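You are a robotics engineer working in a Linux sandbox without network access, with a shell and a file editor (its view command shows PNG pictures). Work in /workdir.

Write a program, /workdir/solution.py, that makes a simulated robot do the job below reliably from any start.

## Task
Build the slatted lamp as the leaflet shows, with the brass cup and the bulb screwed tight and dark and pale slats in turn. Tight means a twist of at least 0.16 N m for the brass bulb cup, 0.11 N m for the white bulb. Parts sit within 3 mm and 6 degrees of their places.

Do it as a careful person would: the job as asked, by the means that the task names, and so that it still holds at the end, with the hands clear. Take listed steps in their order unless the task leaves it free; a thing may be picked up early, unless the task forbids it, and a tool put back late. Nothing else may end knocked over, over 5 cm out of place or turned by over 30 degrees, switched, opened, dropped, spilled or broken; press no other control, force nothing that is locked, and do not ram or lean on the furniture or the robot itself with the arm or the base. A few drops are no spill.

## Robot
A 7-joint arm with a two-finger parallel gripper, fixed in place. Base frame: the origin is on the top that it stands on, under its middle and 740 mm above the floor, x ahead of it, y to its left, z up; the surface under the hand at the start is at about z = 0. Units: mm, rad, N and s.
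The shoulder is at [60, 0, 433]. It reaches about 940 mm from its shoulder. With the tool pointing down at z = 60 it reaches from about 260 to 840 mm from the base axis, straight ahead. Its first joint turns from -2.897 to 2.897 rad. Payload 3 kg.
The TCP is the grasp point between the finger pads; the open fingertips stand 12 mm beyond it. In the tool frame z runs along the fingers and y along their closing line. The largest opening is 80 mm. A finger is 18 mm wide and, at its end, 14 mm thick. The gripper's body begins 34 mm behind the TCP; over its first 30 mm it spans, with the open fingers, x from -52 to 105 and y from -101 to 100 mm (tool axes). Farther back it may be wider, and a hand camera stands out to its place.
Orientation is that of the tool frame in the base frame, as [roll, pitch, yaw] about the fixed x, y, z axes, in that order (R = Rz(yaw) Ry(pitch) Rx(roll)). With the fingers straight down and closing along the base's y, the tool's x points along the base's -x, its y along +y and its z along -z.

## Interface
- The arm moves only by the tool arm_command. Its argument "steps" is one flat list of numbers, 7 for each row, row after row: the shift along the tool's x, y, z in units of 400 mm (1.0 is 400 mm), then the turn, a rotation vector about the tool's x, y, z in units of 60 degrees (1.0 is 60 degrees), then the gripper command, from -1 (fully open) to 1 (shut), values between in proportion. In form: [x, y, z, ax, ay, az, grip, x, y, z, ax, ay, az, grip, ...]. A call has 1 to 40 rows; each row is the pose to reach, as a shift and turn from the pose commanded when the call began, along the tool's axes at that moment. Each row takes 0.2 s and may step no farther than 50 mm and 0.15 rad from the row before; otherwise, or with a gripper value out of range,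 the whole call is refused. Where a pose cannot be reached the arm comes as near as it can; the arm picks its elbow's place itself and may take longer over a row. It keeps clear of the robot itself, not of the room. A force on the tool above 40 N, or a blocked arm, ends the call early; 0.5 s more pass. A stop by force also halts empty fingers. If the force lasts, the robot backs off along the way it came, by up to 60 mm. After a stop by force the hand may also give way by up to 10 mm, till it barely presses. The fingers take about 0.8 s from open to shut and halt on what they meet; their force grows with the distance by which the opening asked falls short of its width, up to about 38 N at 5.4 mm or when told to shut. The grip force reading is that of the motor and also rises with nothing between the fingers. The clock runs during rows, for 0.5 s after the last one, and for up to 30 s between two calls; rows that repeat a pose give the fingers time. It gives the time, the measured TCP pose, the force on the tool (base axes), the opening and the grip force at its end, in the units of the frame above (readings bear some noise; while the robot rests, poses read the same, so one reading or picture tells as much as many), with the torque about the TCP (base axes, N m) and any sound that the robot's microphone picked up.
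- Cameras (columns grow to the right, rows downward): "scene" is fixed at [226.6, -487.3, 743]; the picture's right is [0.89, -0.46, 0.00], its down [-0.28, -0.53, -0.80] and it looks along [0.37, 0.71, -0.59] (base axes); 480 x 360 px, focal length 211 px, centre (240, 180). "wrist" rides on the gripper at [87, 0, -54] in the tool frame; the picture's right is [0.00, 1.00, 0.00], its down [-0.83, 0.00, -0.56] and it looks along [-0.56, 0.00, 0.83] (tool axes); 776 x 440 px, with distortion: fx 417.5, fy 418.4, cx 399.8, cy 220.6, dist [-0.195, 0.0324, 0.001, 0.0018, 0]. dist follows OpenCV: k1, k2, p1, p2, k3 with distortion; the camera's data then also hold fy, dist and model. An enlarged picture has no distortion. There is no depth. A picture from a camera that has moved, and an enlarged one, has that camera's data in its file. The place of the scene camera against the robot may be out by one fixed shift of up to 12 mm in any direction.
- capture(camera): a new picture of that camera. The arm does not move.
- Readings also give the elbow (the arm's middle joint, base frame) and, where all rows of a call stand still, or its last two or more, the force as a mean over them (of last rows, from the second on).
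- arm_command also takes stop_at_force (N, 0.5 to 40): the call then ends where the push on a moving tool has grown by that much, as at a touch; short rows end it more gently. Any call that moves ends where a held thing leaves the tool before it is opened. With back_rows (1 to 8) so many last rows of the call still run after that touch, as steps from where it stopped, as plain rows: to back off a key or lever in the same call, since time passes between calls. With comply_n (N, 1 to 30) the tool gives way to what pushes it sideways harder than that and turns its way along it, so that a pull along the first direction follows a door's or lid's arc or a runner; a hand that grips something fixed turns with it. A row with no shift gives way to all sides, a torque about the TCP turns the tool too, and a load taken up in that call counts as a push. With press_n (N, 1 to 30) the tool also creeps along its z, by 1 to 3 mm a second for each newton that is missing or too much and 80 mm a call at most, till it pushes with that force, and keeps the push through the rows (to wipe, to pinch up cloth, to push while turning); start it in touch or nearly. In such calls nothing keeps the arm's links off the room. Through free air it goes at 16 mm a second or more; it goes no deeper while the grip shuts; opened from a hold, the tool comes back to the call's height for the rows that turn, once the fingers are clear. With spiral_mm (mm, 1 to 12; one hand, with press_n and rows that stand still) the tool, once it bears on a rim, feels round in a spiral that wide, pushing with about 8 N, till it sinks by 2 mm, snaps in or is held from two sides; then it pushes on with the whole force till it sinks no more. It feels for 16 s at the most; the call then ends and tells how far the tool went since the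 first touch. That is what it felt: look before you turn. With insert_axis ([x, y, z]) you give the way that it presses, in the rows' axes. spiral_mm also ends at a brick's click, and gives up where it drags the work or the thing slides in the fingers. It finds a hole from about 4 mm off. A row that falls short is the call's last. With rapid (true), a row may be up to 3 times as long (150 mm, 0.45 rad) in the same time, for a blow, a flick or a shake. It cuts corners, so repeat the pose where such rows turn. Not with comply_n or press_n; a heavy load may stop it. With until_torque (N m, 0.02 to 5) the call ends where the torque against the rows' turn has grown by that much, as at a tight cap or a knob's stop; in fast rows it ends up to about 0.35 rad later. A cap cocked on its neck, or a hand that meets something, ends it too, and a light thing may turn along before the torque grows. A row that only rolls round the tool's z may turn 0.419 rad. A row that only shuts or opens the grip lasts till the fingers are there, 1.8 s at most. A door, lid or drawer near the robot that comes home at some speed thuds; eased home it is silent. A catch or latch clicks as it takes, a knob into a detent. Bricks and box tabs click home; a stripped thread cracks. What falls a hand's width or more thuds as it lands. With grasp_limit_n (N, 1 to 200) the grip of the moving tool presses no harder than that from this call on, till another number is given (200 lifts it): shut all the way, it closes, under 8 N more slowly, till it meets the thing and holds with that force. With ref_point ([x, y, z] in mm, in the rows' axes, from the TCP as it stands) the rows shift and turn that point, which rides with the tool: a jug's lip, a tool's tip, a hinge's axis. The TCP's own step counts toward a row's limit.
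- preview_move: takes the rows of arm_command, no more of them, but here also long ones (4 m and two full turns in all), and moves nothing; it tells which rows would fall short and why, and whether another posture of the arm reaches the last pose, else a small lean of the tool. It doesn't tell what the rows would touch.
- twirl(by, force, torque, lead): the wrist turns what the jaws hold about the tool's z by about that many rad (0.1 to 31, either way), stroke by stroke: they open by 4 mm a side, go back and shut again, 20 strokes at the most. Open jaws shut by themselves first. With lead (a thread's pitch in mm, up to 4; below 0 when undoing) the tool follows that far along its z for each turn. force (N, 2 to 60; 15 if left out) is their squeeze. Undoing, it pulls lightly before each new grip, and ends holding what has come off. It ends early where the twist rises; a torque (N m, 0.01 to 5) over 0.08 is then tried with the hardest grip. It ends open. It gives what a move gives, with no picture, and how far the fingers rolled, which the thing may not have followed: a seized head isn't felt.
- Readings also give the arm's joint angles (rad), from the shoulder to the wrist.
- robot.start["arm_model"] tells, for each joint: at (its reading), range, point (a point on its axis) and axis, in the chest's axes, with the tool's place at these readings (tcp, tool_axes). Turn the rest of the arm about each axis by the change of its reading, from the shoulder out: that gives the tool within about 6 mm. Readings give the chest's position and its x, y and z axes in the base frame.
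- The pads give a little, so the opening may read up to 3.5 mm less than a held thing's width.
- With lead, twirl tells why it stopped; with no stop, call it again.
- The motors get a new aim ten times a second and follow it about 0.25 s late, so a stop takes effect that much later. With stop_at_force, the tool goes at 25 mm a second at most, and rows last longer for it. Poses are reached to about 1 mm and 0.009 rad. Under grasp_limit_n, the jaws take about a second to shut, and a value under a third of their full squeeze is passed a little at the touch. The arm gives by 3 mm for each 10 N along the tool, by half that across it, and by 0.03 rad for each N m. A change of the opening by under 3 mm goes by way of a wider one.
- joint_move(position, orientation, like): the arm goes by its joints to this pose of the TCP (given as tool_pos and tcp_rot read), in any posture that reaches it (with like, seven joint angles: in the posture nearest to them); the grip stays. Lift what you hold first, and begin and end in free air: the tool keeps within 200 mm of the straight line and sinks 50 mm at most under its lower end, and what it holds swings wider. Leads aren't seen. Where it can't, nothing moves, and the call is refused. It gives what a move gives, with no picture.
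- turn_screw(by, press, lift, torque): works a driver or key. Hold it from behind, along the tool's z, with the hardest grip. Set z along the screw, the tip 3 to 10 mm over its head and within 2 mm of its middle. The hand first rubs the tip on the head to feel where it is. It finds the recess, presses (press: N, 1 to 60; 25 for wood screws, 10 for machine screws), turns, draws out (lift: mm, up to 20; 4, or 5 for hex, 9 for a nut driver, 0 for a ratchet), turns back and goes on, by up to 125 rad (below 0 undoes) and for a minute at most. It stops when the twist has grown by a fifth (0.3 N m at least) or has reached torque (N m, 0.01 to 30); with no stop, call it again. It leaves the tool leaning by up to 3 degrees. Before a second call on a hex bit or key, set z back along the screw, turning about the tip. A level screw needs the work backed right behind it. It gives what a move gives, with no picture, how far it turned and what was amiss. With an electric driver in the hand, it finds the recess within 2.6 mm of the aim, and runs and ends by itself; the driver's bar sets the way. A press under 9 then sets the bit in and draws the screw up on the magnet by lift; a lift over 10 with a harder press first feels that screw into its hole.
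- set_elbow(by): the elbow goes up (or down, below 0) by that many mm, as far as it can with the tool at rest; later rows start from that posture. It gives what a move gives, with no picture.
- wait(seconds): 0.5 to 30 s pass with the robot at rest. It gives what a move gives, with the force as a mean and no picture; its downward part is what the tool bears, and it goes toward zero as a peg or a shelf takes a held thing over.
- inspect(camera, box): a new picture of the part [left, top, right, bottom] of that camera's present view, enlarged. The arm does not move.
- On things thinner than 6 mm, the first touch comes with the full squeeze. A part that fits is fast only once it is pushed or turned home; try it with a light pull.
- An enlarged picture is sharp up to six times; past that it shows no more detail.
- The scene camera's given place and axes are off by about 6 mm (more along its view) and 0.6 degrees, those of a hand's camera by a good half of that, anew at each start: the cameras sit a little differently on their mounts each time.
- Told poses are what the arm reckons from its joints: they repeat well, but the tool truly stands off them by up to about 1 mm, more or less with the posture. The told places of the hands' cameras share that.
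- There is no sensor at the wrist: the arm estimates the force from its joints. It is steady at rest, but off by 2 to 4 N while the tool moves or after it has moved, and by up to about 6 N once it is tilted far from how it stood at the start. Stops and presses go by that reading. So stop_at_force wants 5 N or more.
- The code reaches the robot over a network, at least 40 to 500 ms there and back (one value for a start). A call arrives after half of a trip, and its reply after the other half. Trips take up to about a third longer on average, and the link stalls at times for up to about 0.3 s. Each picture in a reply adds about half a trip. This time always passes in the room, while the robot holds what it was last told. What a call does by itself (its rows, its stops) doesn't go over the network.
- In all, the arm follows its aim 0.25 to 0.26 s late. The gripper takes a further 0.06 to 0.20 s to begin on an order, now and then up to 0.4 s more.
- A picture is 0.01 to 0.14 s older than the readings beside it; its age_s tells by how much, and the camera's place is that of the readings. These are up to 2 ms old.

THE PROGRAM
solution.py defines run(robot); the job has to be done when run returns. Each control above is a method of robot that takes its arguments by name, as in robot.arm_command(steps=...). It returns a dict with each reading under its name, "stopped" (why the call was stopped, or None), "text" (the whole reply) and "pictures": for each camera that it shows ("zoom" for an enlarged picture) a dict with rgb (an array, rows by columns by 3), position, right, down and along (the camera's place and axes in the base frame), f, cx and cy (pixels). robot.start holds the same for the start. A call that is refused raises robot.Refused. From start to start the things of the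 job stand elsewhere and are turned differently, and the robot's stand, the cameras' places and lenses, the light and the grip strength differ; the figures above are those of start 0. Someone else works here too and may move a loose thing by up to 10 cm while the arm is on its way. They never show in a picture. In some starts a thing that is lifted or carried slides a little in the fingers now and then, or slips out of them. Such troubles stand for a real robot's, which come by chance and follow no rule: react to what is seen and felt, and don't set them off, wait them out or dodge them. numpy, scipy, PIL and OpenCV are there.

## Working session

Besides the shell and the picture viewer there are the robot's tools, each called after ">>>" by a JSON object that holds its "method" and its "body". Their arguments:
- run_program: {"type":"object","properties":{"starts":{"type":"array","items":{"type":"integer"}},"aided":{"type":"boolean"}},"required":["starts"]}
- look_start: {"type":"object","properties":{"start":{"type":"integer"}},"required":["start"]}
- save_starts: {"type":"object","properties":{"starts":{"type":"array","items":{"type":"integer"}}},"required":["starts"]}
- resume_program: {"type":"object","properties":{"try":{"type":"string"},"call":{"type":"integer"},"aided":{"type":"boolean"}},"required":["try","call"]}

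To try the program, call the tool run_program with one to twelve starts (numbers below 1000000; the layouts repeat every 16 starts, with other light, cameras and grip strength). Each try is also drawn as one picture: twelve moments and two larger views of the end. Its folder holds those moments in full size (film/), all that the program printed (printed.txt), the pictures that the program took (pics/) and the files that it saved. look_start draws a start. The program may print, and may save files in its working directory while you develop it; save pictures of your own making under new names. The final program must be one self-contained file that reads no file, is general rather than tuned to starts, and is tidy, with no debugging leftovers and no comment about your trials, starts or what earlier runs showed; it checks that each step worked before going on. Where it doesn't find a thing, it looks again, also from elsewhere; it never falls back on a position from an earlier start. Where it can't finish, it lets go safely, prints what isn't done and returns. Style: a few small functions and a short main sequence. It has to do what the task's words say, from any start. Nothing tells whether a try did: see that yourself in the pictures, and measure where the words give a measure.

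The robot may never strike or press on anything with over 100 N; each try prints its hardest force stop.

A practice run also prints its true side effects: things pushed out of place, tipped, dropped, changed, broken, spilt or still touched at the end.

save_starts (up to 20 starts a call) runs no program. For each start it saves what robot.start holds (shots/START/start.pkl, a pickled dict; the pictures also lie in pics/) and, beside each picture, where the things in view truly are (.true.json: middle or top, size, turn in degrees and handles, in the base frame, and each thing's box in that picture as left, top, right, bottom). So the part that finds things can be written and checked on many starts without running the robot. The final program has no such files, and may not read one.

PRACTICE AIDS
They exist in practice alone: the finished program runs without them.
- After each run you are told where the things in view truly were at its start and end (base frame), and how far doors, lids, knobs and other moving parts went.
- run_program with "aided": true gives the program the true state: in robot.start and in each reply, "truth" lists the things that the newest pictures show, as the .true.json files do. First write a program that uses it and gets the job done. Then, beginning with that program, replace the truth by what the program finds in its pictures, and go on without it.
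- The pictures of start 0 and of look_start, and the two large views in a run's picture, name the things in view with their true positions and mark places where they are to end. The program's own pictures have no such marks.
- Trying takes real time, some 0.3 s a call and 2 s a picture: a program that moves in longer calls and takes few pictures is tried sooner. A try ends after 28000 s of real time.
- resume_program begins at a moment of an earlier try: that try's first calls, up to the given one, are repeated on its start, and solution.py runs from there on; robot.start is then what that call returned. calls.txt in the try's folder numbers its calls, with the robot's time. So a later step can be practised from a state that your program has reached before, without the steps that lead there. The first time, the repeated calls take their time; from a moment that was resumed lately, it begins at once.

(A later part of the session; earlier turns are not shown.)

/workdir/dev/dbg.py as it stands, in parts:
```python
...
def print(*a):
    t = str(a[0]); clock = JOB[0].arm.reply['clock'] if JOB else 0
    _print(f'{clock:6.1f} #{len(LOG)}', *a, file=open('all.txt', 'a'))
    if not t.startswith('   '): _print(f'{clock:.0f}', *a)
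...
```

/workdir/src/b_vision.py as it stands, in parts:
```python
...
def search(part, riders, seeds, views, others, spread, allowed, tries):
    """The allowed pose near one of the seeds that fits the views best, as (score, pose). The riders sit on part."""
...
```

```bash
cd /workdir && cat src/b_vision.py
```

```text
# ---------------------------------------------------------------- seeing

# Colours against the mat's, as log(red / green), log(green / blue) and log(green): their means and spreads.
COLOURS = {
    'mat': ((0, 0, 0), (.06, .06, .45)),
    'oak': ((.34, .43, .25), (.06, .12, .35)),
    'walnut': ((.5, .55, -.7), (.14, .3, .45)),
    'maple': ((.19, .18, .4), (.06, .1, .4)),
    'red': ((1, .6, -.7), (.3, .35, .5)),
    'cherry': ((.6, .62, -.25), (.1, .25, .35)),
    'birch': ((.3, .25, .42), (.06, .1, .35)),
    'brass': ((.28, 1.35, -.3), (.1, .45, .45)),
    'wooden': ((.27, .35, 0), (.14, .25, .6)),
    'white': ((.09, -.04, .65), (.05, .05, .4)),
}
STEP = .5   # pixels between the readings across an edge


class View:
    """A picture of the wrist camera, as maps of colour and of edges."""

    def __init__(self, picture, hand, correction):
        self.robot, self.told = hand + STAND, shift(*picture['position'])
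        self.told[:3, :3] = Rotation.from_matrix(np.transpose([picture[k] for k in ('right', 'down', 'along')])).as_matrix()
        self.camera, self.lens = self.told @ correction, np.array(picture['dist'][:4])
        self.focal, self.middle = np.array([picture['f'], picture['fy']]), np.array([picture['cx'], picture['cy']]) - .5
        rgb = cv2.GaussianBlur(picture['rgb'].astype(np.float32), (0, 0), .8)
        colour = np.log(rgb + 8) @ np.float32([[1, 0, 0], [-1, 1, 1], [0, -1, 0]])
        self.mat = np.median(colour[colour[..., 0] <= np.percentile(colour[..., 0], 30)], 0)
        self.colour = np.float16(colour)
        tones = rgb @ np.float32([[.33, 1, 0], [.33, -1, .8], [.33, 0, -.8]])
        slope = (cv2.Scharr(tones, -1, 1, 0) + 1j * cv2.Scharr(tones, -1, 0, 1)) / 32
        doubled = np.sum(slope ** 2, 2) / (cv2.GaussianBlur(tones[..., 0], (0, 0), 3) + 20) ** 2
        # The strength of the edge at each pixel, along twice its normal's angle.
        self.edges = np.dstack([doubled.real, doubled.imag]) / np.sqrt(np.abs(doubled) + 1e-9)[..., None]
        self.broad = np.float16(cv2.GaussianBlur(self.edges / (norm(self.edges, axis=2, keepdims=True) + .04), (0, 0), 1.8))
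        self.shades = {}

    def shade(self, name):
        """How much each pixel looks like that colour, from 0 to 1."""
        if name not in self.shades:
            own, mat = (np.exp(-np.sum(((self.colour - self.mat - mean) / spread) ** 2, 2) / 2)
                        for mean, spread in np.float32([COLOURS[name], COLOURS['mat']]))
            self.shades[name] = np.float16(own / (own + mat + .03))
        return self.shades[name]

    @property
    def eye(self):
        return self.camera[:3, 3]

    def pixels(self, points):
        local = (points - self.eye) @ self.camera[:3, :3]
        x, y = np.moveaxis(np.clip(local[..., :2] / np.maximum(local[..., 2:], 1e-3), -3, 3), -1, 0)
        (k1, k2, p1, p2), r2 = self.lens, x * x + y * y
        scale = 1 + k1 * r2 + k2 * r2 * r2
        bent = [x * scale + 2 * p1 * x * y + p2 * (r2 + 2 * x * x), y * scale + 2 * p2 * x * y + p1 * (r2 + 2 * y * y)]
        return np.stack(bent, -1) * self.focal + self.middle

    def rays(self, pixels):
        flat = cv2.undistortPoints((pixels.reshape(-1, 1, 2) - self.middle) / self.focal, np.eye(3), self.lens)
        return (np.insert(flat[:, 0], 2, 1, 1) @ self.camera[:3, :3].T).reshape(*pixels.shape[:-1], 3)

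    def shows(self, pixels):
        return ((pixels > 3) & (pixels < np.array(self.colour.shape[1::-1]) - 4)).all(-1)

    def hidden(self, points, others=()):
        hidden = np.zeros(len(points), bool)
        for other in [*self.robot, *others]:
            hidden |= other.hides(points, self.eye, .7)
        return hidden

    def sees(self, points, others=()):
        seen = self.shows(self.pixels(points))
        seen[seen] = ~self.hidden(points[seen], others)
        return seen

    def read(self, image, pixels):
        x, y = np.moveaxis(np.clip(pixels + .5, 0, np.array(image.shape[1::-1]) - 1).astype(int), -1, 0)
        return np.float32(image[y, x])

    def across(self, middles, directions):
        """For bits of edge: their pixels, their unit normals and their lengths in the picture."""
        start, end = self.pixels(middles - directions / 2), self.pixels(middles + directions / 2)
        length = norm(end - start, axis=1) + 1e-6
        return (start + end) / 2, (end - start)[:, ::-1] * [1, -1] / length[:, None], length

    def visible(self, part, others):
        """The bits of part's contours in sight (middle, direction, normals), and which of them are outlines."""
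        outline, crease = contours(part.edges, apply(inv(part.pose), self.eye[None])[0])
        bits = part.edges[outline | crease] @ part.pose[:3, :3].T
        bits[:, 0] += part.pose[:3, 3]
        seen = self.sees(bits[:, 0], others) & ~part.hides(bits[:, 0], self.eye, -.5)
        return bits[seen], outline[outline | crease][seen]

    def discount(self, things, rim):
        """Fades the broad edges that these things account for, and those along the rim (rows of points)."""
        known = np.zeros(self.broad.shape[:2], np.uint8)
        rim = np.stack([rim[:-1], rim[1:]], 2).reshape(-1, 2, 3)
        lines = [rim[self.sees(rim[:, 0], things) & self.sees(rim[:, 1])]]
        for thing in things:
            bits = self.visible(thing, [other for other in things if other is not thing])[0]
            lines.append(bits[:, :1] + bits[:, 1:2] * [[-.5], [.5]])
        cv2.polylines(known, np.rint(self.pixels(np.concatenate(lines))).astype(np.int32), False, 1, 5)
        self.broad[known > 0] *= .2

    def trace(self, part, others, reach):
        """Follows the visible contours of part and looks for edges up to reach pixels to either side.

        For each bit of contour: how far it moves across itself as the part shifts, turns about its centre
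        or looks fatter; its length; and how strong an edge lies at each step across it.
        """
        bits, outline = self.visible(part, others)
        if not len(bits):
            return np.zeros((0, 7)), np.zeros(0), np.zeros((0, 2 * int(reach / STEP) + 1))
        middles = bits[:, 0]
        pixels, normals, lengths = self.across(middles, bits[:, 1])
        self.last = middles  # DEV
        moved = self.pixels(middles[:, None] + .1 * np.eye(3)) - self.pixels(middles)[:, None]
        shifts = np.einsum('nij,nj->ni', moved, normals) / .1
        fatter = outline * np.sign(np.sum(shifts * (bits[:, 2] + bits[:, 3]), 1))
        steps = np.arange(-int(reach / STEP) - 1, int(reach / STEP) + 2) * STEP
        line = (pixels[:, None] + steps[:, None] * normals[:, None]).astype(np.float32)
        found = cv2.remap(self.edges, line, None, cv2.INTER_CUBIC)
        strength = np.einsum('nsk,nk->ns', found, doubled(normals))
        strength = np.maximum(strength - np.abs(np.einsum('nsk,nk->ns', found, doubled(normals)[:, ::-1] * [1, -1])), 0)
        middle = strength[:, 1:-1]
        peaks = np.where((middle > strength[:, :-2]) & (middle >= strength[:, 2:]), middle / (middle + .025), 0)
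        return np.column_stack([shifts, np.cross(middles - part.centre, shifts), fatter]), lengths, peaks


def doubled(normals):
    x, y = normals.T
    return np.column_stack([x * x - y * y, 2 * x * y])


def fit(parts, views, others, spread, frame=None):
    """Moves the parts as one onto the edges in the views.

    spread gives the likely shifts and turns in the frame, which is the first part's own if left out.
    Returns the share of the contours that lies on an edge, and the covariance of the shift.
    """
    if not views:
        return 0, None
    frame = parts[0].pose @ shift(*parts[0].middle) if frame is None else frame
    pivot, spread = frame[:3, 3], np.array([*spread, .5])
    basis = (block_diag(frame[:3, :3], frame[:3, :3], 1) * spread)[:, spread > 0]
    poses, state, dice = [part.pose for part in parts], np.zeros(basis.shape[1]), np.random.default_rng(0)
    for reach, scatter in ((40, (1, .4, .15)), (8, ())):
        traces = []
        for view in views:
            for part in parts:
                moves, lengths, peaks = view.trace(part, [other for other in others if other is not part], reach)
                moves[:, 3:6] += np.cross(part.centre - pivot, moves[:, :3])
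                traces.append((moves @ basis, lengths / 30, peaks))
        moves, weights, peaks = (np.concatenate(column) for column in zip(*traces))
        if weights.sum() < 1:
            return 0, None
        steps, traced = (np.arange(peaks.shape[1]) - peaks.shape[1] // 2) * STEP, np.append(state[:-1], 0)
        for size in scatter:
            skip, blur = len(moves) // 600 + 1, np.clip(size * np.sqrt(np.mean(moves ** 2)) / 3, 1, 3) / STEP
            ridges = np.pad(gaussian_filter1d(peaks[::skip], blur, mode='constant') * blur * 2.5, ((0, 0), (1, 1)))
            trials = state + np.vstack([state * 0, dice.normal(0, size, (1500, len(state)))])
            index = np.clip(np.rint(((trials - traced) @ moves[::skip].T + reach) / STEP) + 1, 0, ridges.shape[1] - 1)
            gains = np.minimum(ridges, 1)[np.arange(len(ridges)), index.astype(int)] @ weights[::skip] * skip
            state = trials[np.argmax(4 * gains - np.sum(trials ** 2, 1) / 2)]
        for blur in (2, 1.5, 1.2, 1, 1, .8, .8, .8):
            pull = peaks ** 2 * np.exp(-((steps - (moves @ (state - traced))[:, None]) / blur) ** 2 / 2)
            trust = 6 * weights * pull.sum(1) / (pull.sum(1) + .15)
            aim = pull @ steps / (pull.sum(1) + 1e-9) + moves @ traced
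            normal = moves.T * trust @ moves + np.eye(len(state))
            state = np.linalg.solve(normal, moves.T @ (trust * aim))
        change = basis @ state
        for part, pose in zip(parts, poses):
            part.pose = shift(*pivot + change[:3]) @ turn(*change[3:6]) @ shift(*-pivot) @ pose
    close = np.abs(steps - (moves @ (state - traced))[:, None]) < 1.3
    fit.last = moves, weights, peaks, state  # DEV
    return weights @ np.minimum(2 * (peaks * close).max(1), 1) / weights.sum(), (basis @ inv(normal) @ basis.T)[:3, :3]


def height_match(part, view, others):
    """The share of part's contours that lies on an edge, counting mainly those that tell its height."""
    moves, lengths, peaks = view.trace(part, others, 1.5)
    weights = lengths * (np.abs(moves[:, 2]) + .03)
    return weights @ np.minimum(2 * peaks.max(1), 1) / (weights.sum() + 1e-6)


def calibrate(parts, views, others, correction):
    """Refines how the camera sits off its told place, such that all views agree on where the parts stand."""
    offset = np.append(correction[:3, 3], rotvec(correction))
    for spread in (5, 4, 3):
        sightings = []
        for view in views:
            view.camera = view.told @ shift(*offset[:3]) @ turn(*offset[3:])
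            for index, part in enumerate(parts):
                pose, centre, axes = part.pose, part.centre, view.camera[:3, :3]
                match, doubt = fit([part], [view], others, [spread, spread, spread, 0, 0, .01])
                if match > .7:
                    effect = np.zeros((3, 6 + 2 * len(parts)))
                    effect[:, :6] = np.hstack([-axes, np.cross(centre - view.eye, axes.T).T])
                    effect[:2, 6 + 2 * index:8 + 2 * index] = np.eye(2)
                    weight = inv(np.linalg.cholesky(doubt + .3 ** 2 * np.eye(3)))
                    sightings.append(weight @ np.column_stack([effect, part.centre - centre]))
                part.pose = pose
        sightings, trust = np.reshape(sightings, (-1, 3, 7 + 2 * len(parts))), np.ones(len(sightings))
        prior = np.diag(1 / np.array([3, 3, 3, .006, .006, .006, *[20] * 2 * len(parts)]))
        prior = np.column_stack([prior, -prior[:, :6] @ offset])
        for _ in range(8):
            rows = np.vstack([*(sightings * trust[:, None, None]), prior])
            change = np.linalg.lstsq(rows[:, :-1], rows[:, -1])[0]
            trust = 1 / np.sqrt(1 + np.sum((sightings @ [*change, -1]) ** 2, 1) / 2)
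        offset += change[:6]
        for part, step in zip(parts, change[6:].reshape(-1, 2)):
            part.pose = shift(*step) @ part.pose
    calibrate.last = offset, len(sightings), np.median(norm(sightings @ [*change, -1], axis=1))  # DEV
    for view in views:
        view.camera = view.told @ shift(*offset[:3]) @ turn(*offset[3:])
    return shift(*offset[:3]) @ turn(*offset[3:])


# ---------------------------------------------------------------- searching

def evidence(part, poses, views):
    """How well the views bear out each pose: by edges along its contours with its colour just inside."""
    lengths = norm(part.edges[:, 1], axis=1)
    bits = part.edges[np.random.default_rng(0).choice(len(lengths), 500 if part.round else 90, p=lengths / lengths.sum())]
    total, count = np.zeros(len(poses)), np.zeros(len(poses))
    centres = apply(poses, part.middle[None])[:, 0]
    for view in views:
        shown = np.flatnonzero(view.shows(view.pixels(apply(poses, bits[:8, 0]))).any(1) & ~view.hidden(centres))
        which, bit = np.nonzero(np.logical_or(*contours(bits, apply(inv(poses[shown]), view.eye[None])[:, 0])))
        which = shown[which]
        middles, directions = (bits[bit, :2] @ poses[which, :3, :3].transpose(0, 2, 1)).transpose(1, 0, 2)
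        middles = middles + poses[which, :3, 3]
        pixels, normals, _ = view.across(middles, directions)
        edge = np.maximum(np.sum(view.read(view.broad, pixels) * doubled(normals), 1), 0)
        colour = view.read(view.shade(part.colour), view.pixels(.8 * middles + .2 * centres[which]))
        inside, size = view.shows(pixels), np.bincount(which, minlength=len(poses)) + 1e-6
        total += np.bincount(which, inside * (edge + .05) * (colour + .1), len(poses)) / size
        count += np.bincount(which, inside, len(poses)) / size
    return total / (count + 1)


def blobs(part, views, height):
    """The places at that height where the views show a patch of the part's colour and size, best first."""
    x, y = np.meshgrid(*[np.arange(-950, 950, 5.)] * 2)
    places, size = np.dstack([x, y, np.full(x.shape, height)]), np.abs(part.points[:, 1]).max() / 5
    own, mat, count = np.zeros((3, *x.shape))
    for view in views:
        pixels = view.pixels(places)
        shown = view.shows(pixels)
        own += shown * view.read(view.shade(part.colour), pixels)
        mat += shown * view.read(view.shade('mat'), pixels)
        count += shown
    own, mat = own / (count + .3), gaussian_filter(mat / (count + .3), size + 12)
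    contrast = (gaussian_filter(own, size / 2) - gaussian_filter(own, size * 1.5)) * mat
    peaks = (contrast == maximum_filter(contrast, int(size) + 3)) & (contrast > .005)
    return places[peaks][np.argsort(-contrast[peaks])]


def long_edges(part, views):
    """The ends of straight edges in space that border on the part's colour in all views, best first."""
    rays, ends = [], []
    for view in views:
        tones = (np.clip(60 * view.colour[..., 2] - 100, 0, 255), 255 * view.shade(part.colour))
        found = [cv2.createLineSegmentDetector().detect(tone.astype(np.uint8))[0] for tone in tones]
        lines = np.vstack([lines.reshape(-1, 2, 2) for lines in found if lines is not None])
        rays.append(view.rays(lines[norm(lines[:, 0] - lines[:, 1], axis=1) > 22].astype(float)))
    for (one, near), (other, far) in permutations(zip(views, rays), 2):
        planes = np.cross(far[:, 0], far[:, 1])
        depths = planes @ (other.eye - one.eye) / (near @ planes.T + 1e-9)
        ends.append((one.eye + depths.transpose(0, 2, 1)[..., None] * near[:, None]).reshape(-1, 2, 3))
    ends = np.concatenate(ends)
    lengths = norm(ends[:, 0] - ends[:, 1], axis=1)
    ends = ends[(lengths > 30) & (lengths < 125) & ((ends[..., 2] > -4) & (ends[..., 2] < 280)).all(1)]
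    points = np.linspace(ends[:, 0], ends[:, 1], 12, axis=1).reshape(-1, 3)
    directions = np.repeat(ends[:, 1] - ends[:, 0], 12, 0) / 20
    scores = 0
    for view in views:
        pixels, normals, _ = view.across(points, directions)
        edge = np.maximum(np.sum(view.read(view.broad, pixels) * doubled(normals), 1), 0)
        colour = np.maximum(*(view.read(view.shade(part.colour), pixels + side * normals) for side in (-3, 3)))
        scores = scores + (view.shows(pixels) * edge * colour).reshape(-1, 12).mean(1)
    return ends[np.argsort(-scores)]


def guesses(part, views, possible):
    """Poses in which a part may have come to lie, going by its colour or by its long edges in the views."""
    if part.round:
        yaw, pitch = grid(np.arange(15) * np.pi / 7.5, np.arange(9) * np.pi / 8)
        spots = np.vstack([blobs(part, views, height)[:6] for height in (12, 25, 38, 52)])
        poses = shift(*spots.T)[:, None] @ turn(z=yaw) @ turn(y=pitch) @ shift(*-part.middle)
        return poses.reshape(-1, 4, 4)
    ends, frames = long_edges(part, views), []
    ends = ends[possible(ends.mean(1))]
    while len(ends) and len(frames) < 35:
        middle, (x, y, z) = ends[0].mean(0), ends[0, 1] - ends[0, 0]
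        frames.append(shift(*middle) @ turn(z=np.arctan2(y, x)) @ turn(y=np.arctan2(np.hypot(x, y), z)))
        ends = ends[norm(apply(inv(frames[-1]), ends)[..., :2], axis=2).max(1) > 3]
    flip, roll, side, slide = grid([0, np.pi], np.arange(12) * np.pi / 6, [-4, 4], range(18, 100, 10))
    return (np.reshape(frames, (-1, 1, 4, 4)) @ turn(x=flip) @ turn(z=roll) @ shift(15, side, -slide)).reshape(-1, 4, 4)


def leaders(part, poses, views, count):
    """So many of the poses that the views bear out best, no two of them alike."""
    scores = [evidence(part, some, views) for some in np.array_split(poses, len(poses) // 600 + 1)]
    poses, best = poses[np.argsort(-np.concatenate(scores))], []
    while len(poses) and len(best) < count:
        best.append(poses[0])
        poses = poses[norm(apply(poses - poses[0], np.outer([0, 2], part.middle)), axis=2).max(1) > 8]
    return np.array(best)


def search(part, riders, seeds, views, others, spread, allowed, tries):
    """The allowed pose near one of the seeds that fits the views best, as (score, pose). The riders sit on part."""
    dice, middle, found = np.random.default_rng(0), shift(*part.middle), [(0, None)]
    for size, count in ((1, 5 * tries), (.5, 3 * tries), (0, tries)):
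        seeds = seeds[allowed(part, seeds)]
        if not len(seeds):
            return found[0]
        seeds = leaders(part, seeds, views, count)
        if size:
            moves = (dice.normal(0, size, (40, 6)) * spread).T
            near = seeds[:, None] @ middle @ shift(*moves[:3]) @ turn(*moves[3:]) @ inv(middle)
            seeds = np.concatenate([seeds, *near])
    group = [copy(one) for one in (part, *riders)]
    for seed in seeds:
        group[0].pose = seed
        for rider in group[1:]:
            rider.pose = seed @ rider.seat
        fit(group, views, others + group, spread)
        match, pose = fit(group, views, others + group, np.multiply(spread, .5))[0], group[0].pose
        if allowed(part, pose[None])[0]:
            found.append((match ** 3 * evidence(part, pose[None], views)[0], pose))
    return max(found, key=lambda entry: entry[0])
```

```bash
cd /workdir && cat src/d_bench.py; cat dev/build.sh dev/lg.py dev/dbg.py dev/drop2.py
```

```text
# ---------------------------------------------------------------- keeping track of things

SLIDE = (4, 4, 0, 0, 0, .08)            # how far off a thing that stands on the bench may be from a guess
TUMBLE = (3, 3, 4, .08, .08, .12)       # and one that has fallen
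IN_SLOT = (.7, 1.5, .3, .025, .01, .01)
SETTLED = (2.5, 2.5, .3, .006, .006, .02)
# How a held part may sit: how far it has slid down, its play about that, and how much speaks against it.
IN_HAND = [(0, (.8, .6, 1, 0, .008), 0), *((slide, (.8, .6, 3, 0, .008), .38) for slide in (5, 10, 15, 20)),
           (0, (1.5, .6, 2, 0, .05), .35)]
SWINGS = (0, .3, -.2)                   # each sweep of a search looks from other places
FOUND = .06                             # the least score of a true find


class Bench:
    """The workplace as last seen, and the ways to look at it."""

    def __init__(self, robot):
        self.robot, self.arm, self.correction = robot, Arm(robot), shift()
        self.parts = [Part(name) for name in ORDER]
        self.foot, *_, self.hub, self.cup, self.bulb = self.parts[:8]
        self.slats, self.finger = self.parts[8:], Part('black finger')
        self.rack, self.block, self.leaflet = Part('wooden rack'), Part('maple block'), Part('white leaflet')
        self.foot.mounted, self.foot.done, self.foot.seat = True, True, shift()

    def things(self, *but):
        things = [*self.parts, self.rack, self.block, self.leaflet]
        return [thing for thing in things if thing.pose is not None and thing not in but]

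    def lamp(self):
        return [part for part in self.parts if part.mounted]

    def lamp_top(self):
        return max(part.pose[2, 3] + part.height for part in self.lamp())

    def set_lamp(self):
        foot = shift(*self.foot.pose[:2, 3])
        for part in self.lamp():
            part.pose = foot @ part.seat

    def mount(self, *parts):
        for part in parts:
            part.mounted, part.seat = True, shift(*-self.foot.pose[:2, 3]) @ part.pose

    def riders(self, part):
        return self.lamp()[1:] if part is self.foot else []

    def solids(self, *but):
        solids = ROBOT_SOLIDS + [solid for thing in self.things(self.arm.held, *but) for solid in thing.solids()]
        if self.rack.pose is not None:
            solids.append((self.rack.pose, (-1500, MAT[1, 1] + 10, 0), (1500, 1000, 800), 0))   # the wall
        if self.leaflet.pose is not None:
            solids.append((self.leaflet.pose, (-225, 0, 0), (225, 170, 305), 0))                # its stand
        return solids

    def on_mat(self, points, margin):
        local = apply(inv(self.rack.pose), points)[..., :2]
        return ((local > MAT[0] + margin) & (local < MAT[1] - margin)).all(-1)

    def allowed(self, part, poses):
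        """Which poses put part on the bench, neither inside another thing nor in mid-air."""
        axis = apply(poses, np.outer([.3, .5, .7], UP) * min(part.height, 2 * part.middle[2]))
        lowest = apply(poses, part.skin[::3])[..., 2].min(1)
        props = [solid for other in self.things(part, self.leaflet, *self.riders(part)) for solid in other.solids()]
        borne = (lowest < 10) | (distance(np.column_stack([axis[:, 1, :2], lowest]), props + ROBOT_SOLIDS[:1]) < 12)
        free = (distance(axis + 4 * UP, self.solids(part, *self.riders(part))) > 1).all(1) & (lowest > -7)
        return borne & free & (self.rack.pose is None or self.on_mat(axis, 15 if part.round else 30).all(1))

    # ---- taking pictures

    def view(self, load=None):
        """A picture from where the hand is, with the fingers and the load in the way."""
        hand = [copy(part) for part in (self.finger, self.finger, load) if part]
        for finger, side in zip(hand, (0, np.pi)):
            finger.pose = self.arm.tool @ turn(z=side) @ shift(0, self.arm.reply['width'] / 2 + 9.5) @ turn(x=.13)
        return View(self.robot.capture(camera='wrist')['pictures']['wrist'], hand, self.correction)

    def overview(self, swing):
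        """Views of the mat from high up, on a sweep round the shoulder and back."""
        stations = [(azimuth, 1.35) for azimuth in (-1.6, -.9, -.2, .5, 1.2)]
        stations += [(azimuth, -1.35) for azimuth in (1.6, 1, .3, -.4)]
        views = [self.view(self.arm.held) for azimuth, roll in stations
                 if self.arm.travel(from_polar(azimuth + swing, 350, 450, roll=roll), self.solids(), 420)]
        return [view for view in views if view.mat[0] < min(view.mat[0] for view in views) + .05]

    def look_round(self, spot, height=15, swing=0):
        """Views of a spot from nearby, from four directions as different as the room allows."""
        arm, views = self.arm, []
        yaw, lean = grid(np.arange(12) * np.pi / 6 + swing, [-.25, 0, .15, .3, .6])
        standoff = shift(0, 0, -315) if arm.held else shift(126, 0, -261)
        tools = shift(*spot[:2], height) @ turn(z=yaw) @ turn(y=lean) @ DOWN @ standoff
        costs, sights = arm.costs(tools, 40, self.solids()), tools[:, :3, :3] @ [-.56, 0, .83]
        while len(views) < 4 and np.isfinite(costs).any():
            rolls = np.abs([to_polar(tool)[5] - to_polar(arm.tool)[5] for tool in tools])
            best = np.argmin(costs + .5 * rolls)
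            if arm.travel(tools[best], self.solids(), tools[best, 2, 3]):
                views.append(self.view(arm.held))
                costs += 12 * np.maximum(0, .7 - norm(sights - sights[best], axis=1))
            costs[best] = np.inf
        return views

    # ---- finding things

    def locate(self, part, seeds, views, spread, least=FOUND):
        """Searches the views for part near the seeds; returns the score of the find, or zero if there is none."""
        riders = self.riders(part)
        score, pose = search(part, riders, seeds.reshape(-1, 4, 4), views, self.things(part, *riders), spread,
                             self.allowed, tries=12 if part.kind == 'slat' else 3)
        print('   locate', part.name, round(score, 3), pose is not None and (pose[:3, 3], round(np.degrees(tilt(pose @ DOWN)))))  # DEV
        if score <= least:
            return 0
        part.pose = pose
        return score

    def locate_standing(self, part, views):
        """Searches for part upright: on the mat or, if it is a slat, in a slot, where its edges may be faint."""
        if not part.round:
            slots = np.concatenate([self.rack.pose @ RACK_SLOTS, self.hub.pose @ HUB_SLOTS])
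            slots = slots[norm(slots[:, :2, 3] - part.centre[:2], axis=1) < 130]
            return self.locate(part, slots[:, None] @ turn(x=[-.13, 0, .13]), views, IN_SLOT, FOUND / 2)
        spots = blobs(part, views, part.middle[2])[:12]
        x, y, yaw = grid(range(-12, 13, 6), range(-12, 13, 6), np.arange(6 if part is self.hub else 1) * np.pi / 24)
        return self.locate(part, shift(*spots.T[:2])[:, None] @ shift(x, y) @ turn(z=yaw), views, SLIDE)

    def locate_fallen(self, part, views):
        """Searches for part in any attitude, and tries the best find end for end too."""
        if len(views) < 2:
            return 0
        corners = np.array([section(0, *np.ptp(MAT, axis=0) / 2 + width) for width in range(-4, 26, 5)])
        rim = np.linspace(corners, np.roll(corners, 1, 1), 60).reshape(60, -1, 3)
        for view in views:
            view.discount(self.things(part, self.arm.held, *(other for other in self.parts if other.lost)),
                          apply(self.rack.pose @ shift(*MAT.mean(0)), rim))
        score, solids = self.locate_standing(part, views), self.solids(part, self.rack)
        if score > FOUND and not part.round:
            return score
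        seeds = guesses(part, views, lambda points: (distance(points, solids) > 0) & self.on_mat(points, 20))
        score = self.locate(part, seeds, views, TUMBLE, max(1.1 * score, FOUND)) or score
        if score <= FOUND:
            return score
        slide, flip = grid([-10, 0, 10], [0, 1])
        self.locate(part, part.pose @ shift(z=slide + flip * part.height) @ turn(x=flip * np.pi), views, TUMBLE, 1.02 * score)
        if part.kind in ('ball', 'disc', 'spool') and part.pose[2, 2] < 0:
            part.pose = part.pose @ shift(z=part.height) @ turn(x=np.pi)
        centre, axis = part.centre, part.pose[:3, 2]
        if part.round and axis[2] > .99:
            part.pose = shift(*centre) @ turn(*np.cross(axis, UP)) @ shift(*-centre) @ part.pose
        elif part.round:
            part.pose = part.pose @ turn(z=np.arctan2(part.pose[2, 1], part.pose[2, 0]))
        lowest = apply(part.pose, part.points)[:, 2].min()
        part.pose = shift(z=-lowest * (lowest < 3)) @ part.pose
        return score

    def locate_rack(self, views):
        """Finds the rack with its slats, and the block, which is fixed to the bench like the rack."""
        spots = blobs(self.rack, views, 35)
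        spots = spots[distance(spots, self.solids()) > 30][:5]
        x, y, yaw = grid(np.arange(-96, 97, 12), np.arange(-30, 31, 10), np.arange(30) * np.pi / 30)
        seeds = shift(*spots.T[:2])[:, None] @ turn(z=yaw) @ shift(x, y)
        if not self.locate(self.rack, seeds, views, (6, 6, 0, 0, 0, .05)):
            return
        pose = self.rack.pose @ turn(z=np.pi * (inv(self.rack.pose)[1, 3] > 0))
        self.rack.pose, self.block.pose = pose, pose @ shift(-420, 45)
        for slat, slot in zip(self.slats, pose @ RACK_SLOTS):
            slat.pose = slot
        darkness = []
        for slat in self.slats:
            points = apply(slat.pose, np.outer(range(50, 111, 10), UP))
            pixels = [(view, view.pixels(points[view.sees(points, self.things(slat))])) for view in views]
            darkness.append(np.mean(np.concatenate(
                [view.read(view.shade('walnut') - view.shade('maple'), some) for view, some in pixels] + [[0]])))
        for slat, slot in zip(self.slats, np.argsort(darkness)[::-1]):
            slat.pose = pose @ RACK_SLOTS[slot]
        print('   darkness', np.round(darkness, 2))  # DEV

    def survey(self):
        """Finds everything on the bench, and learns how the camera sits on the hand."""
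        self.arm.get_ready()
        views, rounds = [], self.parts[:8]
        for swing in SWINGS:
            views = views[-9:] + self.overview(swing)
            rough = [Part(part.name, shift(*spot[:2])) for part in rounds for spot in blobs(part, views, part.middle[2])[:1]]
            self.correction = calibrate(rough, views, [], self.correction)
            for part in (self.foot, self.hub, self.rack, *rounds):
                if part.pose is None:
                    self.locate_rack(views) if part is self.rack else self.locate_standing(part, views)
            if self.rack.pose is not None and self.leaflet.pose is None:
                x, y, yaw = grid(np.arange(-760, 200, 16), np.arange(0, 220, 8), np.arange(-5, 6) / 25)
                seeds = self.rack.pose @ shift(x, y, 2) @ turn(z=yaw) @ turn(x=-np.pi / 6)
                self.locate(self.leaflet, seeds, views, (9, 3, 3, .003, .015, .02))
            missing = [thing for thing in (self.rack, *rounds, self.leaflet) if thing.pose is None]
            if not missing:
                break
        if missing and missing[0] is not self.leaflet:
            raise Missing(f'the {missing[0].name} is nowhere to be seen')
        near = self.look_round(self.foot.centre)
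        self.correction = calibrate(rounds, views + near, self.things(), self.correction)
        fit([self.rack, self.block, *self.slats], views + near, self.things(), (2, 2, 0, 0, 0, .01))
        self.take_stock(near)

    def find(self, part):
        """Looks for part round its last place, then all over the bench. Each find is confirmed from nearby."""
        locate, last = self.locate_standing if part is self.foot else self.locate_fallen, part.centre
        for swing in SWINGS:
            spot, swept = last, False
            for _ in range(4):
                by_lamp = norm((spot - self.foot.centre)[:2]) < 110 and (swing <= 0 or part is self.foot)
                views = self.look_round(spot, self.lamp_top() - 110 if by_lamp else max(spot[2], 15), swing)
                if not locate(part, views):
                    if swept or not locate(part, self.overview(swing)):
                        break
                    swept = True
                elif norm((part.centre - spot)[:2]) < 110:
                    part.lost = False
                    self.set_lamp()
                    return self.take_stock(views, part)
                spot = part.centre
        raise Missing(f'the {part.name} is nowhere to be seen')

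    def take_stock(self, views, *but):
        """Checks the foot and the loose parts that the views show well, and marks those that have moved."""
        for part in self.parts:
            if (part is self.foot or not part.mounted) and part not in (self.arm.held, *but):
                others = self.things(part)
                showing = [view for view in views if view.sees(apply(part.pose, part.skin), others).mean() > .4]
                if len(showing) > 1 and fit([copy(part)], showing, others, SETTLED)[0] < .55:
                    print(astray(part))

    # ---- looking again at what is known

    def look_at(self, part):
        """Refines the pose of a part that is about to be taken, and makes sure that it is at rest."""
        for _ in range(3):
            before, centre = part.pose, part.centre
            match = fit([part], [self.view()], self.things(), SETTLED, shift(*centre))[0]
            print('   look', part.name, round(match, 2), part.centre - centre)  # DEV
            if match < .6:
                break
            if norm(part.centre - centre) < 2:
                return self.set_lamp()
        part.pose = before
        raise astray(part)

    def look_in_hand(self, view):
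        """Refines how the held part sits in the fingers: as it was taken, else slid down, else swung aside."""
        arm, part = self.arm, self.arm.held
        others, trials = self.things(part), []
        for slide, spread, doubt in IN_HAND:
            part.pose = shift(z=-slide) @ arm.tool @ arm.first_hold
            match = fit([part], [view], others, (*spread, .05 * part.round), levelled(arm.tool))[0]
            trials.append((min(height_match(part, view, others), match + .1) - doubt, part.pose))
        part.pose = max(trials, key=lambda trial: trial[0])[1]
        before = arm.tool @ arm.first_hold  # DEV
        print('   hand' if part.pose is trials[0][1] else 'slid', part.name, [round(float(t[0]), 2) for t in trials], (part.pose - before)[:3, 3] @ levelled(arm.tool)[:3, :3], np.degrees(rotvec(part.pose @ inv(before))))  # DEV
        arm.hold = inv(arm.tool) @ part.pose
        if part.pose is not trials[0][1]:
            arm.first_hold = arm.hold

    def look_at_lamp(self, view, *group):
        """Refines the lamp's pose, then that of a group of its parts, which have play; tells how far it moved."""
        before, hub, built = self.foot.pose, self.hub, [part for part in self.parts if part.done]
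        if sum(len(view.visible(part, self.things(part))[0]) for part in built) < 30:   # it is behind the held hub
            return 0
        if hub.done and not any(slat.mounted for slat in self.slats):
            trials = [copy(hub) for _ in range(5)]
            for trial, swing in zip(trials, (0, 1, -1, 2, -2)):
                trial.pose = hub.pose @ turn(z=swing * np.pi / 20)
            best = max(trials, key=lambda trial: fit([trial], [view], self.things(hub), (3, 3, 0, 0, 0, .05))[0])
            hub.pose = hub.pose @ turn(z=rotvec(inv(hub.pose) @ best.pose)[2])
        match = fit(built, [view], self.things(), (3, 3, 0, 0, 0, .02))[0]
        moved = norm((self.foot.pose - before)[:2, 3])
        print('   lamp', round(match, 2), (self.foot.pose - before)[:2, 3])  # DEV
        if match < .5 or moved > 9:
            self.foot.pose = before
            self.set_lamp()
            raise astray(self.foot)
        if group:
            centre = group[0].centre  # DEV
            match = fit(group, [view], self.things(), (.7, .7, 0, 0, 0, .02))[0]  # DEV:fit(group, [view], self.things(), (.7, .7, 0, 0, 0, .02))
            print('   base', round(match, 2), group[0].centre - centre)  # DEV
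        self.mount(*built)
        self.set_lamp()
        return moved

    def height_on_lamp(self, part):
        """Tells how far a part that was put on the lamp stands above its seat; in doubt it looks from all round."""
        views, seen = [self.view()], copy(part)
        self.look_at_lamp(views[0])
        for again in (False, True):
            views, seen.pose = self.look_round(part.centre, part.centre[2]) if again else views, part.pose
            match = fit([seen], views, self.things(part), (.7, .7, 3, 0, 0, .02))[0]
            print('   seat', part.name, round(match, 2), (inv(part.pose) @ seen.pose)[:3, 3])  # DEV
            if match > .6:
                height = (seen.pose - part.pose)[2, 3]
                part.pose = shift(z=-height) @ seen.pose
                self.mount(part)
                return height
        part.mounted, part.pose = False, shift(*part.centre[:2])
        raise astray(part, 'is not on the lamp')
cd /workdir; F="src/a_model.py src/b_vision.py src/c_arm.py src/d_bench.py src/e_job.py"
if [ "$1" = final ]; then cat $F | sed -E 's/^( *).*# DEV:(.*)$/\1\2/; /# DEV$/d' > solution.py; else cat $F dev/dbg.py "$@" > solution.py; fi
python3 -m py_compile solution.py && wc -l solution.py; rm -rf __pycache__
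import sys,pickle,glob,re,time; sys.path.insert(0,'/workdir/dev')
from util import load
_src=''.join(open(f'/workdir/src/{f}').read() for f in ('a_model.py','b_vision.py','c_arm.py','d_bench.py','e_job.py'))
exec(compile(_src,'sol','exec'))
np.set_printoptions(precision=2,suppress=True,linewidth=200)
def log(run):
    d=sorted(glob.glob(f'/workdir/runs/{run}' if '_' in run else f'/workdir/runs/*_start{run}'))[-1]
    L=pickle.load(open(d+'/log.pkl','rb'))
    F=sorted((f for f in glob.glob(d+'/pics/*_wrist.png') if '/000_' not in f),key=lambda f:int(f.split('/')[-1].split('_')[0]))
    for l,f in zip(L,F): l['file']=f
    return L
_P={}
def P0(name,pose=None):
    if name not in _P: _P[name]=Part(name)
    p=copy(_P[name]); p.pose=pose; return p
def view(l,corr=None):
    hand=[P0('black finger',l['tool']@turn(z=a)@shift(0,l['width']/2+9.5)@turn(x=.13)) for a in (0,np.pi)]
    p=load(l['file']); v=View(p,hand,l['corr'] if corr is None else corr); v.rgb=p['rgb']; return v
def scene(l):
    out=[]
    for n,m,P in l['things']:
        p=P0(n,P); p.mounted=m; out.append(p)
    return out
def draw(v,parts,others=None,s=2,col=(0,255,0),im=None):
    parts=[p for p in parts if p.pose is not None]
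    if im is None: im=cv2.resize(v.rgb[...,::-1],None,fx=s,fy=s,interpolation=cv2.INTER_CUBIC)
    for p in parts:
        o,c=contours(p.edges,apply(inv(p.pose),v.eye[None])[0]); b=p.edges[o|c]; P=apply(p.pose,b[:,0]); k=v.shows(v.pixels(P))
        for q in [p,*v.robot,*(others if others is not None else parts)]:
            if q.pose is not None: k[k]=~q.hides(P[k],v.eye,-.5 if q is p else .7)
        for u in (v.pixels(P[k])+.5)*s-.5: cv2.circle(im,tuple(np.rint(u*4).astype(int).tolist()),3,col,-1,cv2.LINE_AA,2)
    return im
def job(l):
    class R: start=pickle.load(open('/workdir/shots/0/start.pkl','rb')); Refused=KeyError
    b=Job(R)
    for p,(n,m,P) in zip([*b.parts,b.rack,b.block,b.leaflet],l['things']): p.pose=P; p.mounted=p.done=m
    b.mount(*b.lamp()); b.correction=l['corr']; return b


# ======== development log
import pickle, traceback
np.set_printoptions(precision=1, suppress=True, linewidth=200)
LOG, JOB = [], []
_print = print
def print(*a):
    t = str(a[0]); clock = JOB[0].arm.reply['clock'] if JOB else 0
    _print(f'{clock:6.1f} #{len(LOG)}', *a, file=open('all.txt', 'a'))
    if not t.startswith('   '): _print(f'{clock:.0f}', *a)
_init = Bench.__init__
def init(self, robot):
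    _init(self, robot); JOB.append(self); cap = robot.capture
    class Proxy:
        def __getattr__(s, k): return getattr(robot, k)
        def capture(s, **k):
            arm = self.arm
            if arm.reply['clock'] > 2600: raise TimeoutError('dev cap')
            r = cap(**k)
            LOG.append(dict(clock=arm.reply['clock'], tool=arm.tool, held=arm.held and self.parts.index(arm.held), hold=arm.hold, width=arm.reply['width'], truth=r.get('truth'), corr=self.correction,
                            by=[f.name for f in traceback.extract_stack()[-6:-2]], things=[(p.name, p.mounted, p.pose) for p in [*self.parts, self.rack, self.block, self.leaflet]]))
            if len(LOG) % 10 == 0: pickle.dump(LOG, open('log.pkl', 'wb'))
            return r
    self.robot = Proxy()
Bench.__init__ = init
_command = Arm.command
def command(self, poses, **o):
    try: _command(self, poses, **o)
    finally:
        r = self.reply
        if r['stopped'] or r.get('heard') or 'out of reach' in r['text']:
            print(('   ' if o or not r['stopped'] else '') + 'stop', str(r['stopped']).replace('the force on the tool changed by as much as was asked', 'touch')[:70], r.get('heard'), 'out of reach' in r['text'], r['tool_pos'], 'tilt', round(np.degrees(tilt(self.tool))), r['wrist_force'], r['joint angles'] if not o else '')
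Arm.command = command
_pick = Job.grasp
def pick(self, part, goals, rough=False):
    ok = _pick(self, part, goals, rough)
    print('rough' if rough else '   pick', part.name, ok is not None, 'reach', round(to_polar(self.arm.tool)[1]), 'tilt', round(np.degrees(tilt(self.arm.tool))), 'w', self.arm.reply['width'], self.arm.reply['grip_force'], 'q', np.array(self.arm.reply['joint angles'])); return ok
Job.grasp = pick
_survey = Bench.survey
def survey(self):
    _survey(self); print('   calib', calibrate.last[0][:3], np.degrees(calibrate.last[0][3:]) * 100, calibrate.last[1:])
Bench.survey = survey
_run = run
def run(robot):
    try: _run(robot)
    except Exception: print(traceback.format_exc()[-700:])
    pickle.dump(LOG, open('log.pkl', 'wb'))


# ======== practice only: lets some parts fall on the way, to exercise the recoveries
_travel = Arm.travel
PLAN = {}
def travel(self, goal, solids, lowest=0, then=()):
    if not PLAN:
        rng = PLAN['rng'] = np.random.default_rng(int(abs(self.robot.start['tool_pos'][0] * 10 + self.robot.start['tool_pos'][1] * 1000)))
        PLAN['parts'] = [JOB[0].parts[i] for i in (*rng.choice(np.arange(1, 8), 2, replace=False), *rng.choice(np.arange(8, 16), 2, replace=False))]
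    if self.held in PLAN['parts'] and traceback.extract_stack()[-3].name == 'insert':
        way, rng = self.way(goal, solids, lowest), PLAN['rng']
        if way is not None and self.reaches([*way, *then]):
            PLAN['parts'].remove(self.held)
            poses = route([self.tool, *way]); k = 0 if rng.random() < .3 else int(rng.integers(0, min(max(len(poses) - 2, 1), 30)))
            rows = np.reshape(self.rows(poses[:k + 2] if k else self.tool[None]), (-1, 7)); rows[max(k - 1, 0):, 6] = 1 - (self.reply['width'] + 8) / 40
            self.reply = self.robot.arm_command(steps=rows.ravel().tolist())
            print('DROP', self.held.name, k, len(poses), self.reply['tool_pos'])
            self.reply = self.robot.wait(seconds=1)
            self.command(self.tool[None])
    return _travel(self, goal, solids, lowest, then)
Arm.travel = travel
```

```bash
cd /workdir && cat > /tmp/st.py <<'E'
import glob,re,collections,numpy as np
H=collections.defaultdict(list); S=collections.defaultdict(list)
for f in sorted(glob.glob('runs/03[6-9]_*/all.txt')+glob.glob('runs/04*/all.txt')):
    last=None
    for l in open(f):
        m=re.search(r'(hand|slid) (\w+) (\w+) \[([-\d., ]+)\]',l)
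        if m:
            last=m[3]; S[last].append((max(eval(m[4])),f,l[:14]))
        m=re.search(r'(lower|nudge) \(.*?\) ([-\d.]+)',l)
        if m: H[last].append((float(m[2]),f))
for k in S:
    s=sorted(S[k]); h=sorted(H[k]); print(k,len(s),[x[0] for x in s[:8]],np.median([x[0] for x in s]),'| h',[x[0] for x in h[:5]],np.median([x[0] for x in h]),[x[0] for x in h[-12:]])
h=np.array([x[0] for x in H['slat']]); print(np.histogram(h,np.arange(-20,30,2)))
E
python3 /tmp/st.py; cat dev/ed.py dev/par.sh; cat dev/fake.py
```

```text
cone 48 [0.84, 0.87, 0.88, 0.89, 0.89, 0.89, 0.91, 0.91] 0.96 | h [-2.7, -2.6, -2.6, -2.6, -2.5] -2.0 [-2.0, -2.0, -1.9, -1.9, -1.9, -1.8, -1.7, -1.7, -1.6, -1.6, -1.3, -1.0]
ball 50 [0.86, 0.9, 0.9, 0.9, 0.91, 0.91, 0.92, 0.92] 0.95 | h [-2.8, -2.8, -2.7, -2.7, -2.6] -2.2 [-2.2, -2.2, -2.1, -2.1, -2.1, -2.0, -1.9, -1.5, -1.5, -1.3, -1.2, 46.6]
disc 56 [0.84, 0.86, 0.86, 0.88, 0.88, 0.88, 0.89, 0.89] 0.96 | h [-2.5, -2.3, -2.3, -2.3, -2.2] -1.85 [-1.6, -1.6, -1.6, -1.6, -1.6, -1.2, 22.4, 38.5, 38.5, 38.6, 39.5, 40.0]
spool 54 [0.9, 0.92, 0.93, 0.94, 0.95, 0.95, 0.95, 0.96] 0.98 | h [-2.7, -2.6, -2.6, -2.6, -2.3] -1.75 [-1.4, -1.4, -1.4, -1.3, -1.3, -1.0, 42.9, 43.3, 44.2, 44.7, 45.4, 46.9]
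hub 85 [0.38, 0.45, 0.67, 0.74, 0.74, 0.74, 0.75, 0.75] 0.9 | h [-1.0, -0.8, -0.7, -0.6, -0.5] 22.1 [38.7, 38.7, 38.8, 38.9, 39.0, 39.0, 39.1, 39.1, 39.1, 39.2, 39.2, 39.5]
cup 49 [0.68, 0.7, 0.7, 0.72, 0.74, 0.76, 0.77, 0.77] 0.89 | h [-2.7, -2.3, -2.2, -1.6, -1.5] -0.95 [-0.7, -0.6, -0.6, -0.5, -0.5, -0.3, -0.3, -0.1, 0.4, 9.9, 10.1, 10.1]
bulb 46 [0.74, 0.78, 0.8, 0.81, 0.82, 0.83, 0.83, 0.83] 0.88 | h [-0.3, -0.2, -0.2, -0.1, -0.0] 0.45 [0.4, 0.5, 0.5, 0.6, 0.6, 0.7, 0.8, 0.9, 1.0, 1.1, 1.3, 1.4]
slat 316 [0.55, 0.6, 0.63, 0.64, 0.66, 0.67, 0.68, 0.68] 0.99 | h [-2.5, -2.1, -1.7, -1.6, -1.5] 0.9 [5.7, 9.3, 9.5, 10.1, 11.5, 11.7, 12.1, 12.4, 12.5, 12.6, 12.6, 13.1]
(array([  0,   0,   0,   0,   0,   0,   0,   0,   2,  16, 140,   1,   1,
         0,   2,   3,   6,   0,   0,   0,   0,   0,   0,   0]), array([-20, -18, -16, -14, -12, -10,  -8,  -6,  -4,  -2,   0,   2,   4,
         6,   8,  10,  12,  14,  16,  18,  20,  22,  24,  26,  28]))
def sub(f,a,b,n=1):
    s=open('/workdir/src/'+f).read(); assert s.count(a)>=1,(f,a); open('/workdir/src/'+f,'w').write(s.replace(a,b) if n==0 else s.replace(a,b,n))
def between(f,a,b,new):
    s=open('/workdir/src/'+f).read(); i=s.index(a); j=s.index(b,i+1) if b else len(s); open('/workdir/src/'+f,'w').write(s[:i]+new+s[j:])
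export OMP_NUM_THREADS=1 OPENBLAS_NUM_THREADS=1; f=$1; shift; (python3 $f 0 "$@" > /tmp/a.txt 2>&1 & python3 $f 1 "$@" > /tmp/b.txt 2>&1; wait); cat /tmp/a.txt /tmp/b.txt
# offline kinematic stand-in for the robot, for testing the planner
import sys,time,pickle,re,numpy as np
sys.path.insert(0,'/workdir/dev')
from util import truth,bench
src=''.join(open(f'/workdir/src/{f}').read() for f in ('a_model.py','b_vision.py','c_arm.py','d_bench.py','e_job.py'))
src=re.sub(r'.*# DEV\n','',src)
exec(compile(src,'sol','exec'))
class Fake:
    class Refused(Exception): pass
    def __init__(s,i):
        s.start=pickle.load(open(f'/workdir/shots/{i}/start.pkl','rb')); s.r=dict(s.start); s.r['elbow']=[0,0,2000]; s.r['joint angles']=[0]*7; s.start['elbow']=[0,0,2000]; s.t=0; s.w=80
        s.T=shift(*s.start['tool_pos']); s.T[:3,:3]=Rotation.from_euler('xyz',s.start['tcp_rot']).as_matrix(); s.i=i; s.log=[]
    def arm_command(s,steps,**k):
        R=np.array(steps).reshape(-1,7); r=R[-1]; s.T=s.T@shift(*r[:3]*400)@turn(*r[3:6]*np.pi/3); s.t+=.2*len(R)+.7
        w=(1-r[6])*40
        s.r=dict(s.r,tool_pos=s.T[:3,3].tolist(),tcp_rot=Rotation.from_matrix(s.T[:3,:3]).as_euler('xyz').tolist(),width=w if w>1 else s.w,text='',stopped=None)
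        return s.r
    def preview_move(s,steps): return {'text':''}
    def twirl(s,**k): return dict(s.r,stopped='twist')
exec(open('/workdir/dev/leaf.py').read())
def survey(self):
    i=self.robot.i; c,u,v=bench(i); self.rack.pose=R=shift(*c)@turn(z=np.arctan2(u[1],u[0])); self.block.pose=R@shift(-420,45)
    self.leaflet.pose=R@leaf(i)@shift(-220,0,2)@turn(x=-np.pi/6)
    for t in truth(i):
        w=t['name'].split(); P=shift(*t['centre'][:2],t['foot_top_z'][0])@turn(z=np.radians(t['yaw']))
        [p for p in self.parts if p.kind==w[-1] and p.pose is None and (p.round or p.name==t['name'])][0].pose=P
    self.arm.move(*climb(self.arm.tool,420))
Job.survey=survey
for n in ('look_at','look_in_hand','view'): setattr(Job,n,lambda *a:None)
Job.look_at_lamp=Job.height_on_lamp=lambda *a:0
def find(s,p):
    p.lost=False
    if p.kind=='slat' and .2<abs(p.pose[2,1])<.9:
        p.pose=p.pose@turn(z=np.radians(70)); p.pose=shift(z=-apply(p.pose,p.points)[:,2].min())@p.pose
Job.find=find
pk=Job.grasp
def pick(self,part,goals,rough=False):
    tr=self.arm.travel
    def travel(goal,solids,lowest=0,then=()):
        self.robot.w=self.arm.opening-10
        return tr(goal,solids,lowest,then)
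    self.arm.travel=travel; r0=np.hypot(part.pose[0,3]-60,part.pose[1,3])
    try: ok=pk(self,part,goals,rough)
    finally: del self.arm.travel
    t=np.degrees(tilt(self.arm.tool))
    if rough: self.robot.log.append('R')
    self.robot.log.append(f"{part.name[:1] if part.kind=='slat' else part.kind[:2]}"+(f"[r{r0:.0f} t{t:.0f} w{self.robot.w:.0f}]" if ok is not None and (t>1 or (part.kind=='slat' and self.robot.w>20)) else '')+('' if ok is not None else '!'))
    return ok
Job.grasp=pick
pd=Job.stand
def put_down(self,places):
    p=self.arm.held; a=p.pose[:2,3].copy(); pd(self,places); self.robot.log.append(f'->{norm(a-p.pose[:2,3]):.0f}'+('L' if p.pose[2,2]<.5 else ''))
Job.stand=put_down
mr=Job.make_room
def make_room(self):
    a=self.foot.pose[:2,3].copy(); ok=self.lamp_fits(self.foot.pose); mr(self)
    if not ok: self.robot.log.append(f'{a.round()}=>{self.foot.pose[:2,3].round()}')
Job.make_room=make_room
if __name__=='__main__':
  for i in (list(map(int,sys.argv[2:])) or range(16))[int(sys.argv[1])::2]:
    f=Fake(i); t=time.time(); print=lambda *a:f.log.append('<'+str(a[0])[:40]+'>'); run(f); del print; print(i,round(time.time()-t),round(f.t),' '.join(f.log),flush=True)
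```

```bash
cd /workdir && cat >> /tmp/st.py <<'E'
for k in H:
    d=collections.defaultdict(list)
    for h,f in H[k]: d[f[5:17]].append(h)
    print(k,{f:v for f,v in d.items() if max(v)>5})
E
python3 /tmp/st.py | tail -8; grep -h -A3 -B3 feel runs/036*/all.txt | head -60
```

```text
cone {}
ball {'036_start238': [46.6, -2.2]}
disc {'036_start238': [38.5, -1.6], '042_start244': [38.6, -2.0], '042_start248': [22.4, -2.2], '042_start255': [39.5, 38.5, 40.0, -2.5]}
spool {'036_start238': [44.7, 45.4, 46.9, -1.0], '042_start247': [44.2, -2.0], '042_start254': [43.3, 42.9, -2.2]}
hub {'036_start201': [37.9, 22.5, 38.7, 38.3, -0.4], '036_start208': [21.5, 22.2, 38.5, 38.2, 38.4, 22.1, 37.7, 38.0, 22.1, -0.3, -0.7], '036_start230': [22.0, -0.6], '036_start238': [39.5, 38.5, 39.0, 23.0, 39.1, 39.2, 39.1, 39.0, 38.7, 0.8, 0.8], '036_start240': [36.5, 37.6, -0.3], '036_start241': [22.1, 22.1, 38.5, 38.9, 39.2, 38.3, 39.1, 38.8, -0.3]}
cup {'042_start252': [9.9, 10.1, 10.1, -0.1]}
bulb {}
slat {'036_start201': [0.5, 0.8, 0.8, 0.7, 1.1, 9.3, 0.6, 0.3, 0.8], '036_start231': [1.3, 1.3, 1.0, 1.1, -1.1, 13.1, 1.9, -2.5, 1.0], '036_start238': [1.3, 1.3, 12.6, 12.4, 1.1, 1.5, 1.4, 1.3, 1.6, 1.3], '036_start239': [1.4, 1.0, 1.8, 1.7, 1.2, 1.3, 1.0, 12.5, 1.6], '036_start240': [1.2, 1.1, -0.1, 12.1, 1.4, 1.2, 1.6, 2.1, 1.1], '036_start243': [0.7, 1.1, 1.3, 11.5, 0.3, 1.0, 1.6, 1.0, 1.1], '042_start246': [11.7, 5.7], '042_start248': [12.6, 1.2, 1.1, 0.7], '042_start249': [0.9, 0.1, -1.4, 0.6, 0.5, 9.5, 10.1, -1.5, -0.9, -0.4, 1.2, 1.3, 0.3, -0.1]}
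```

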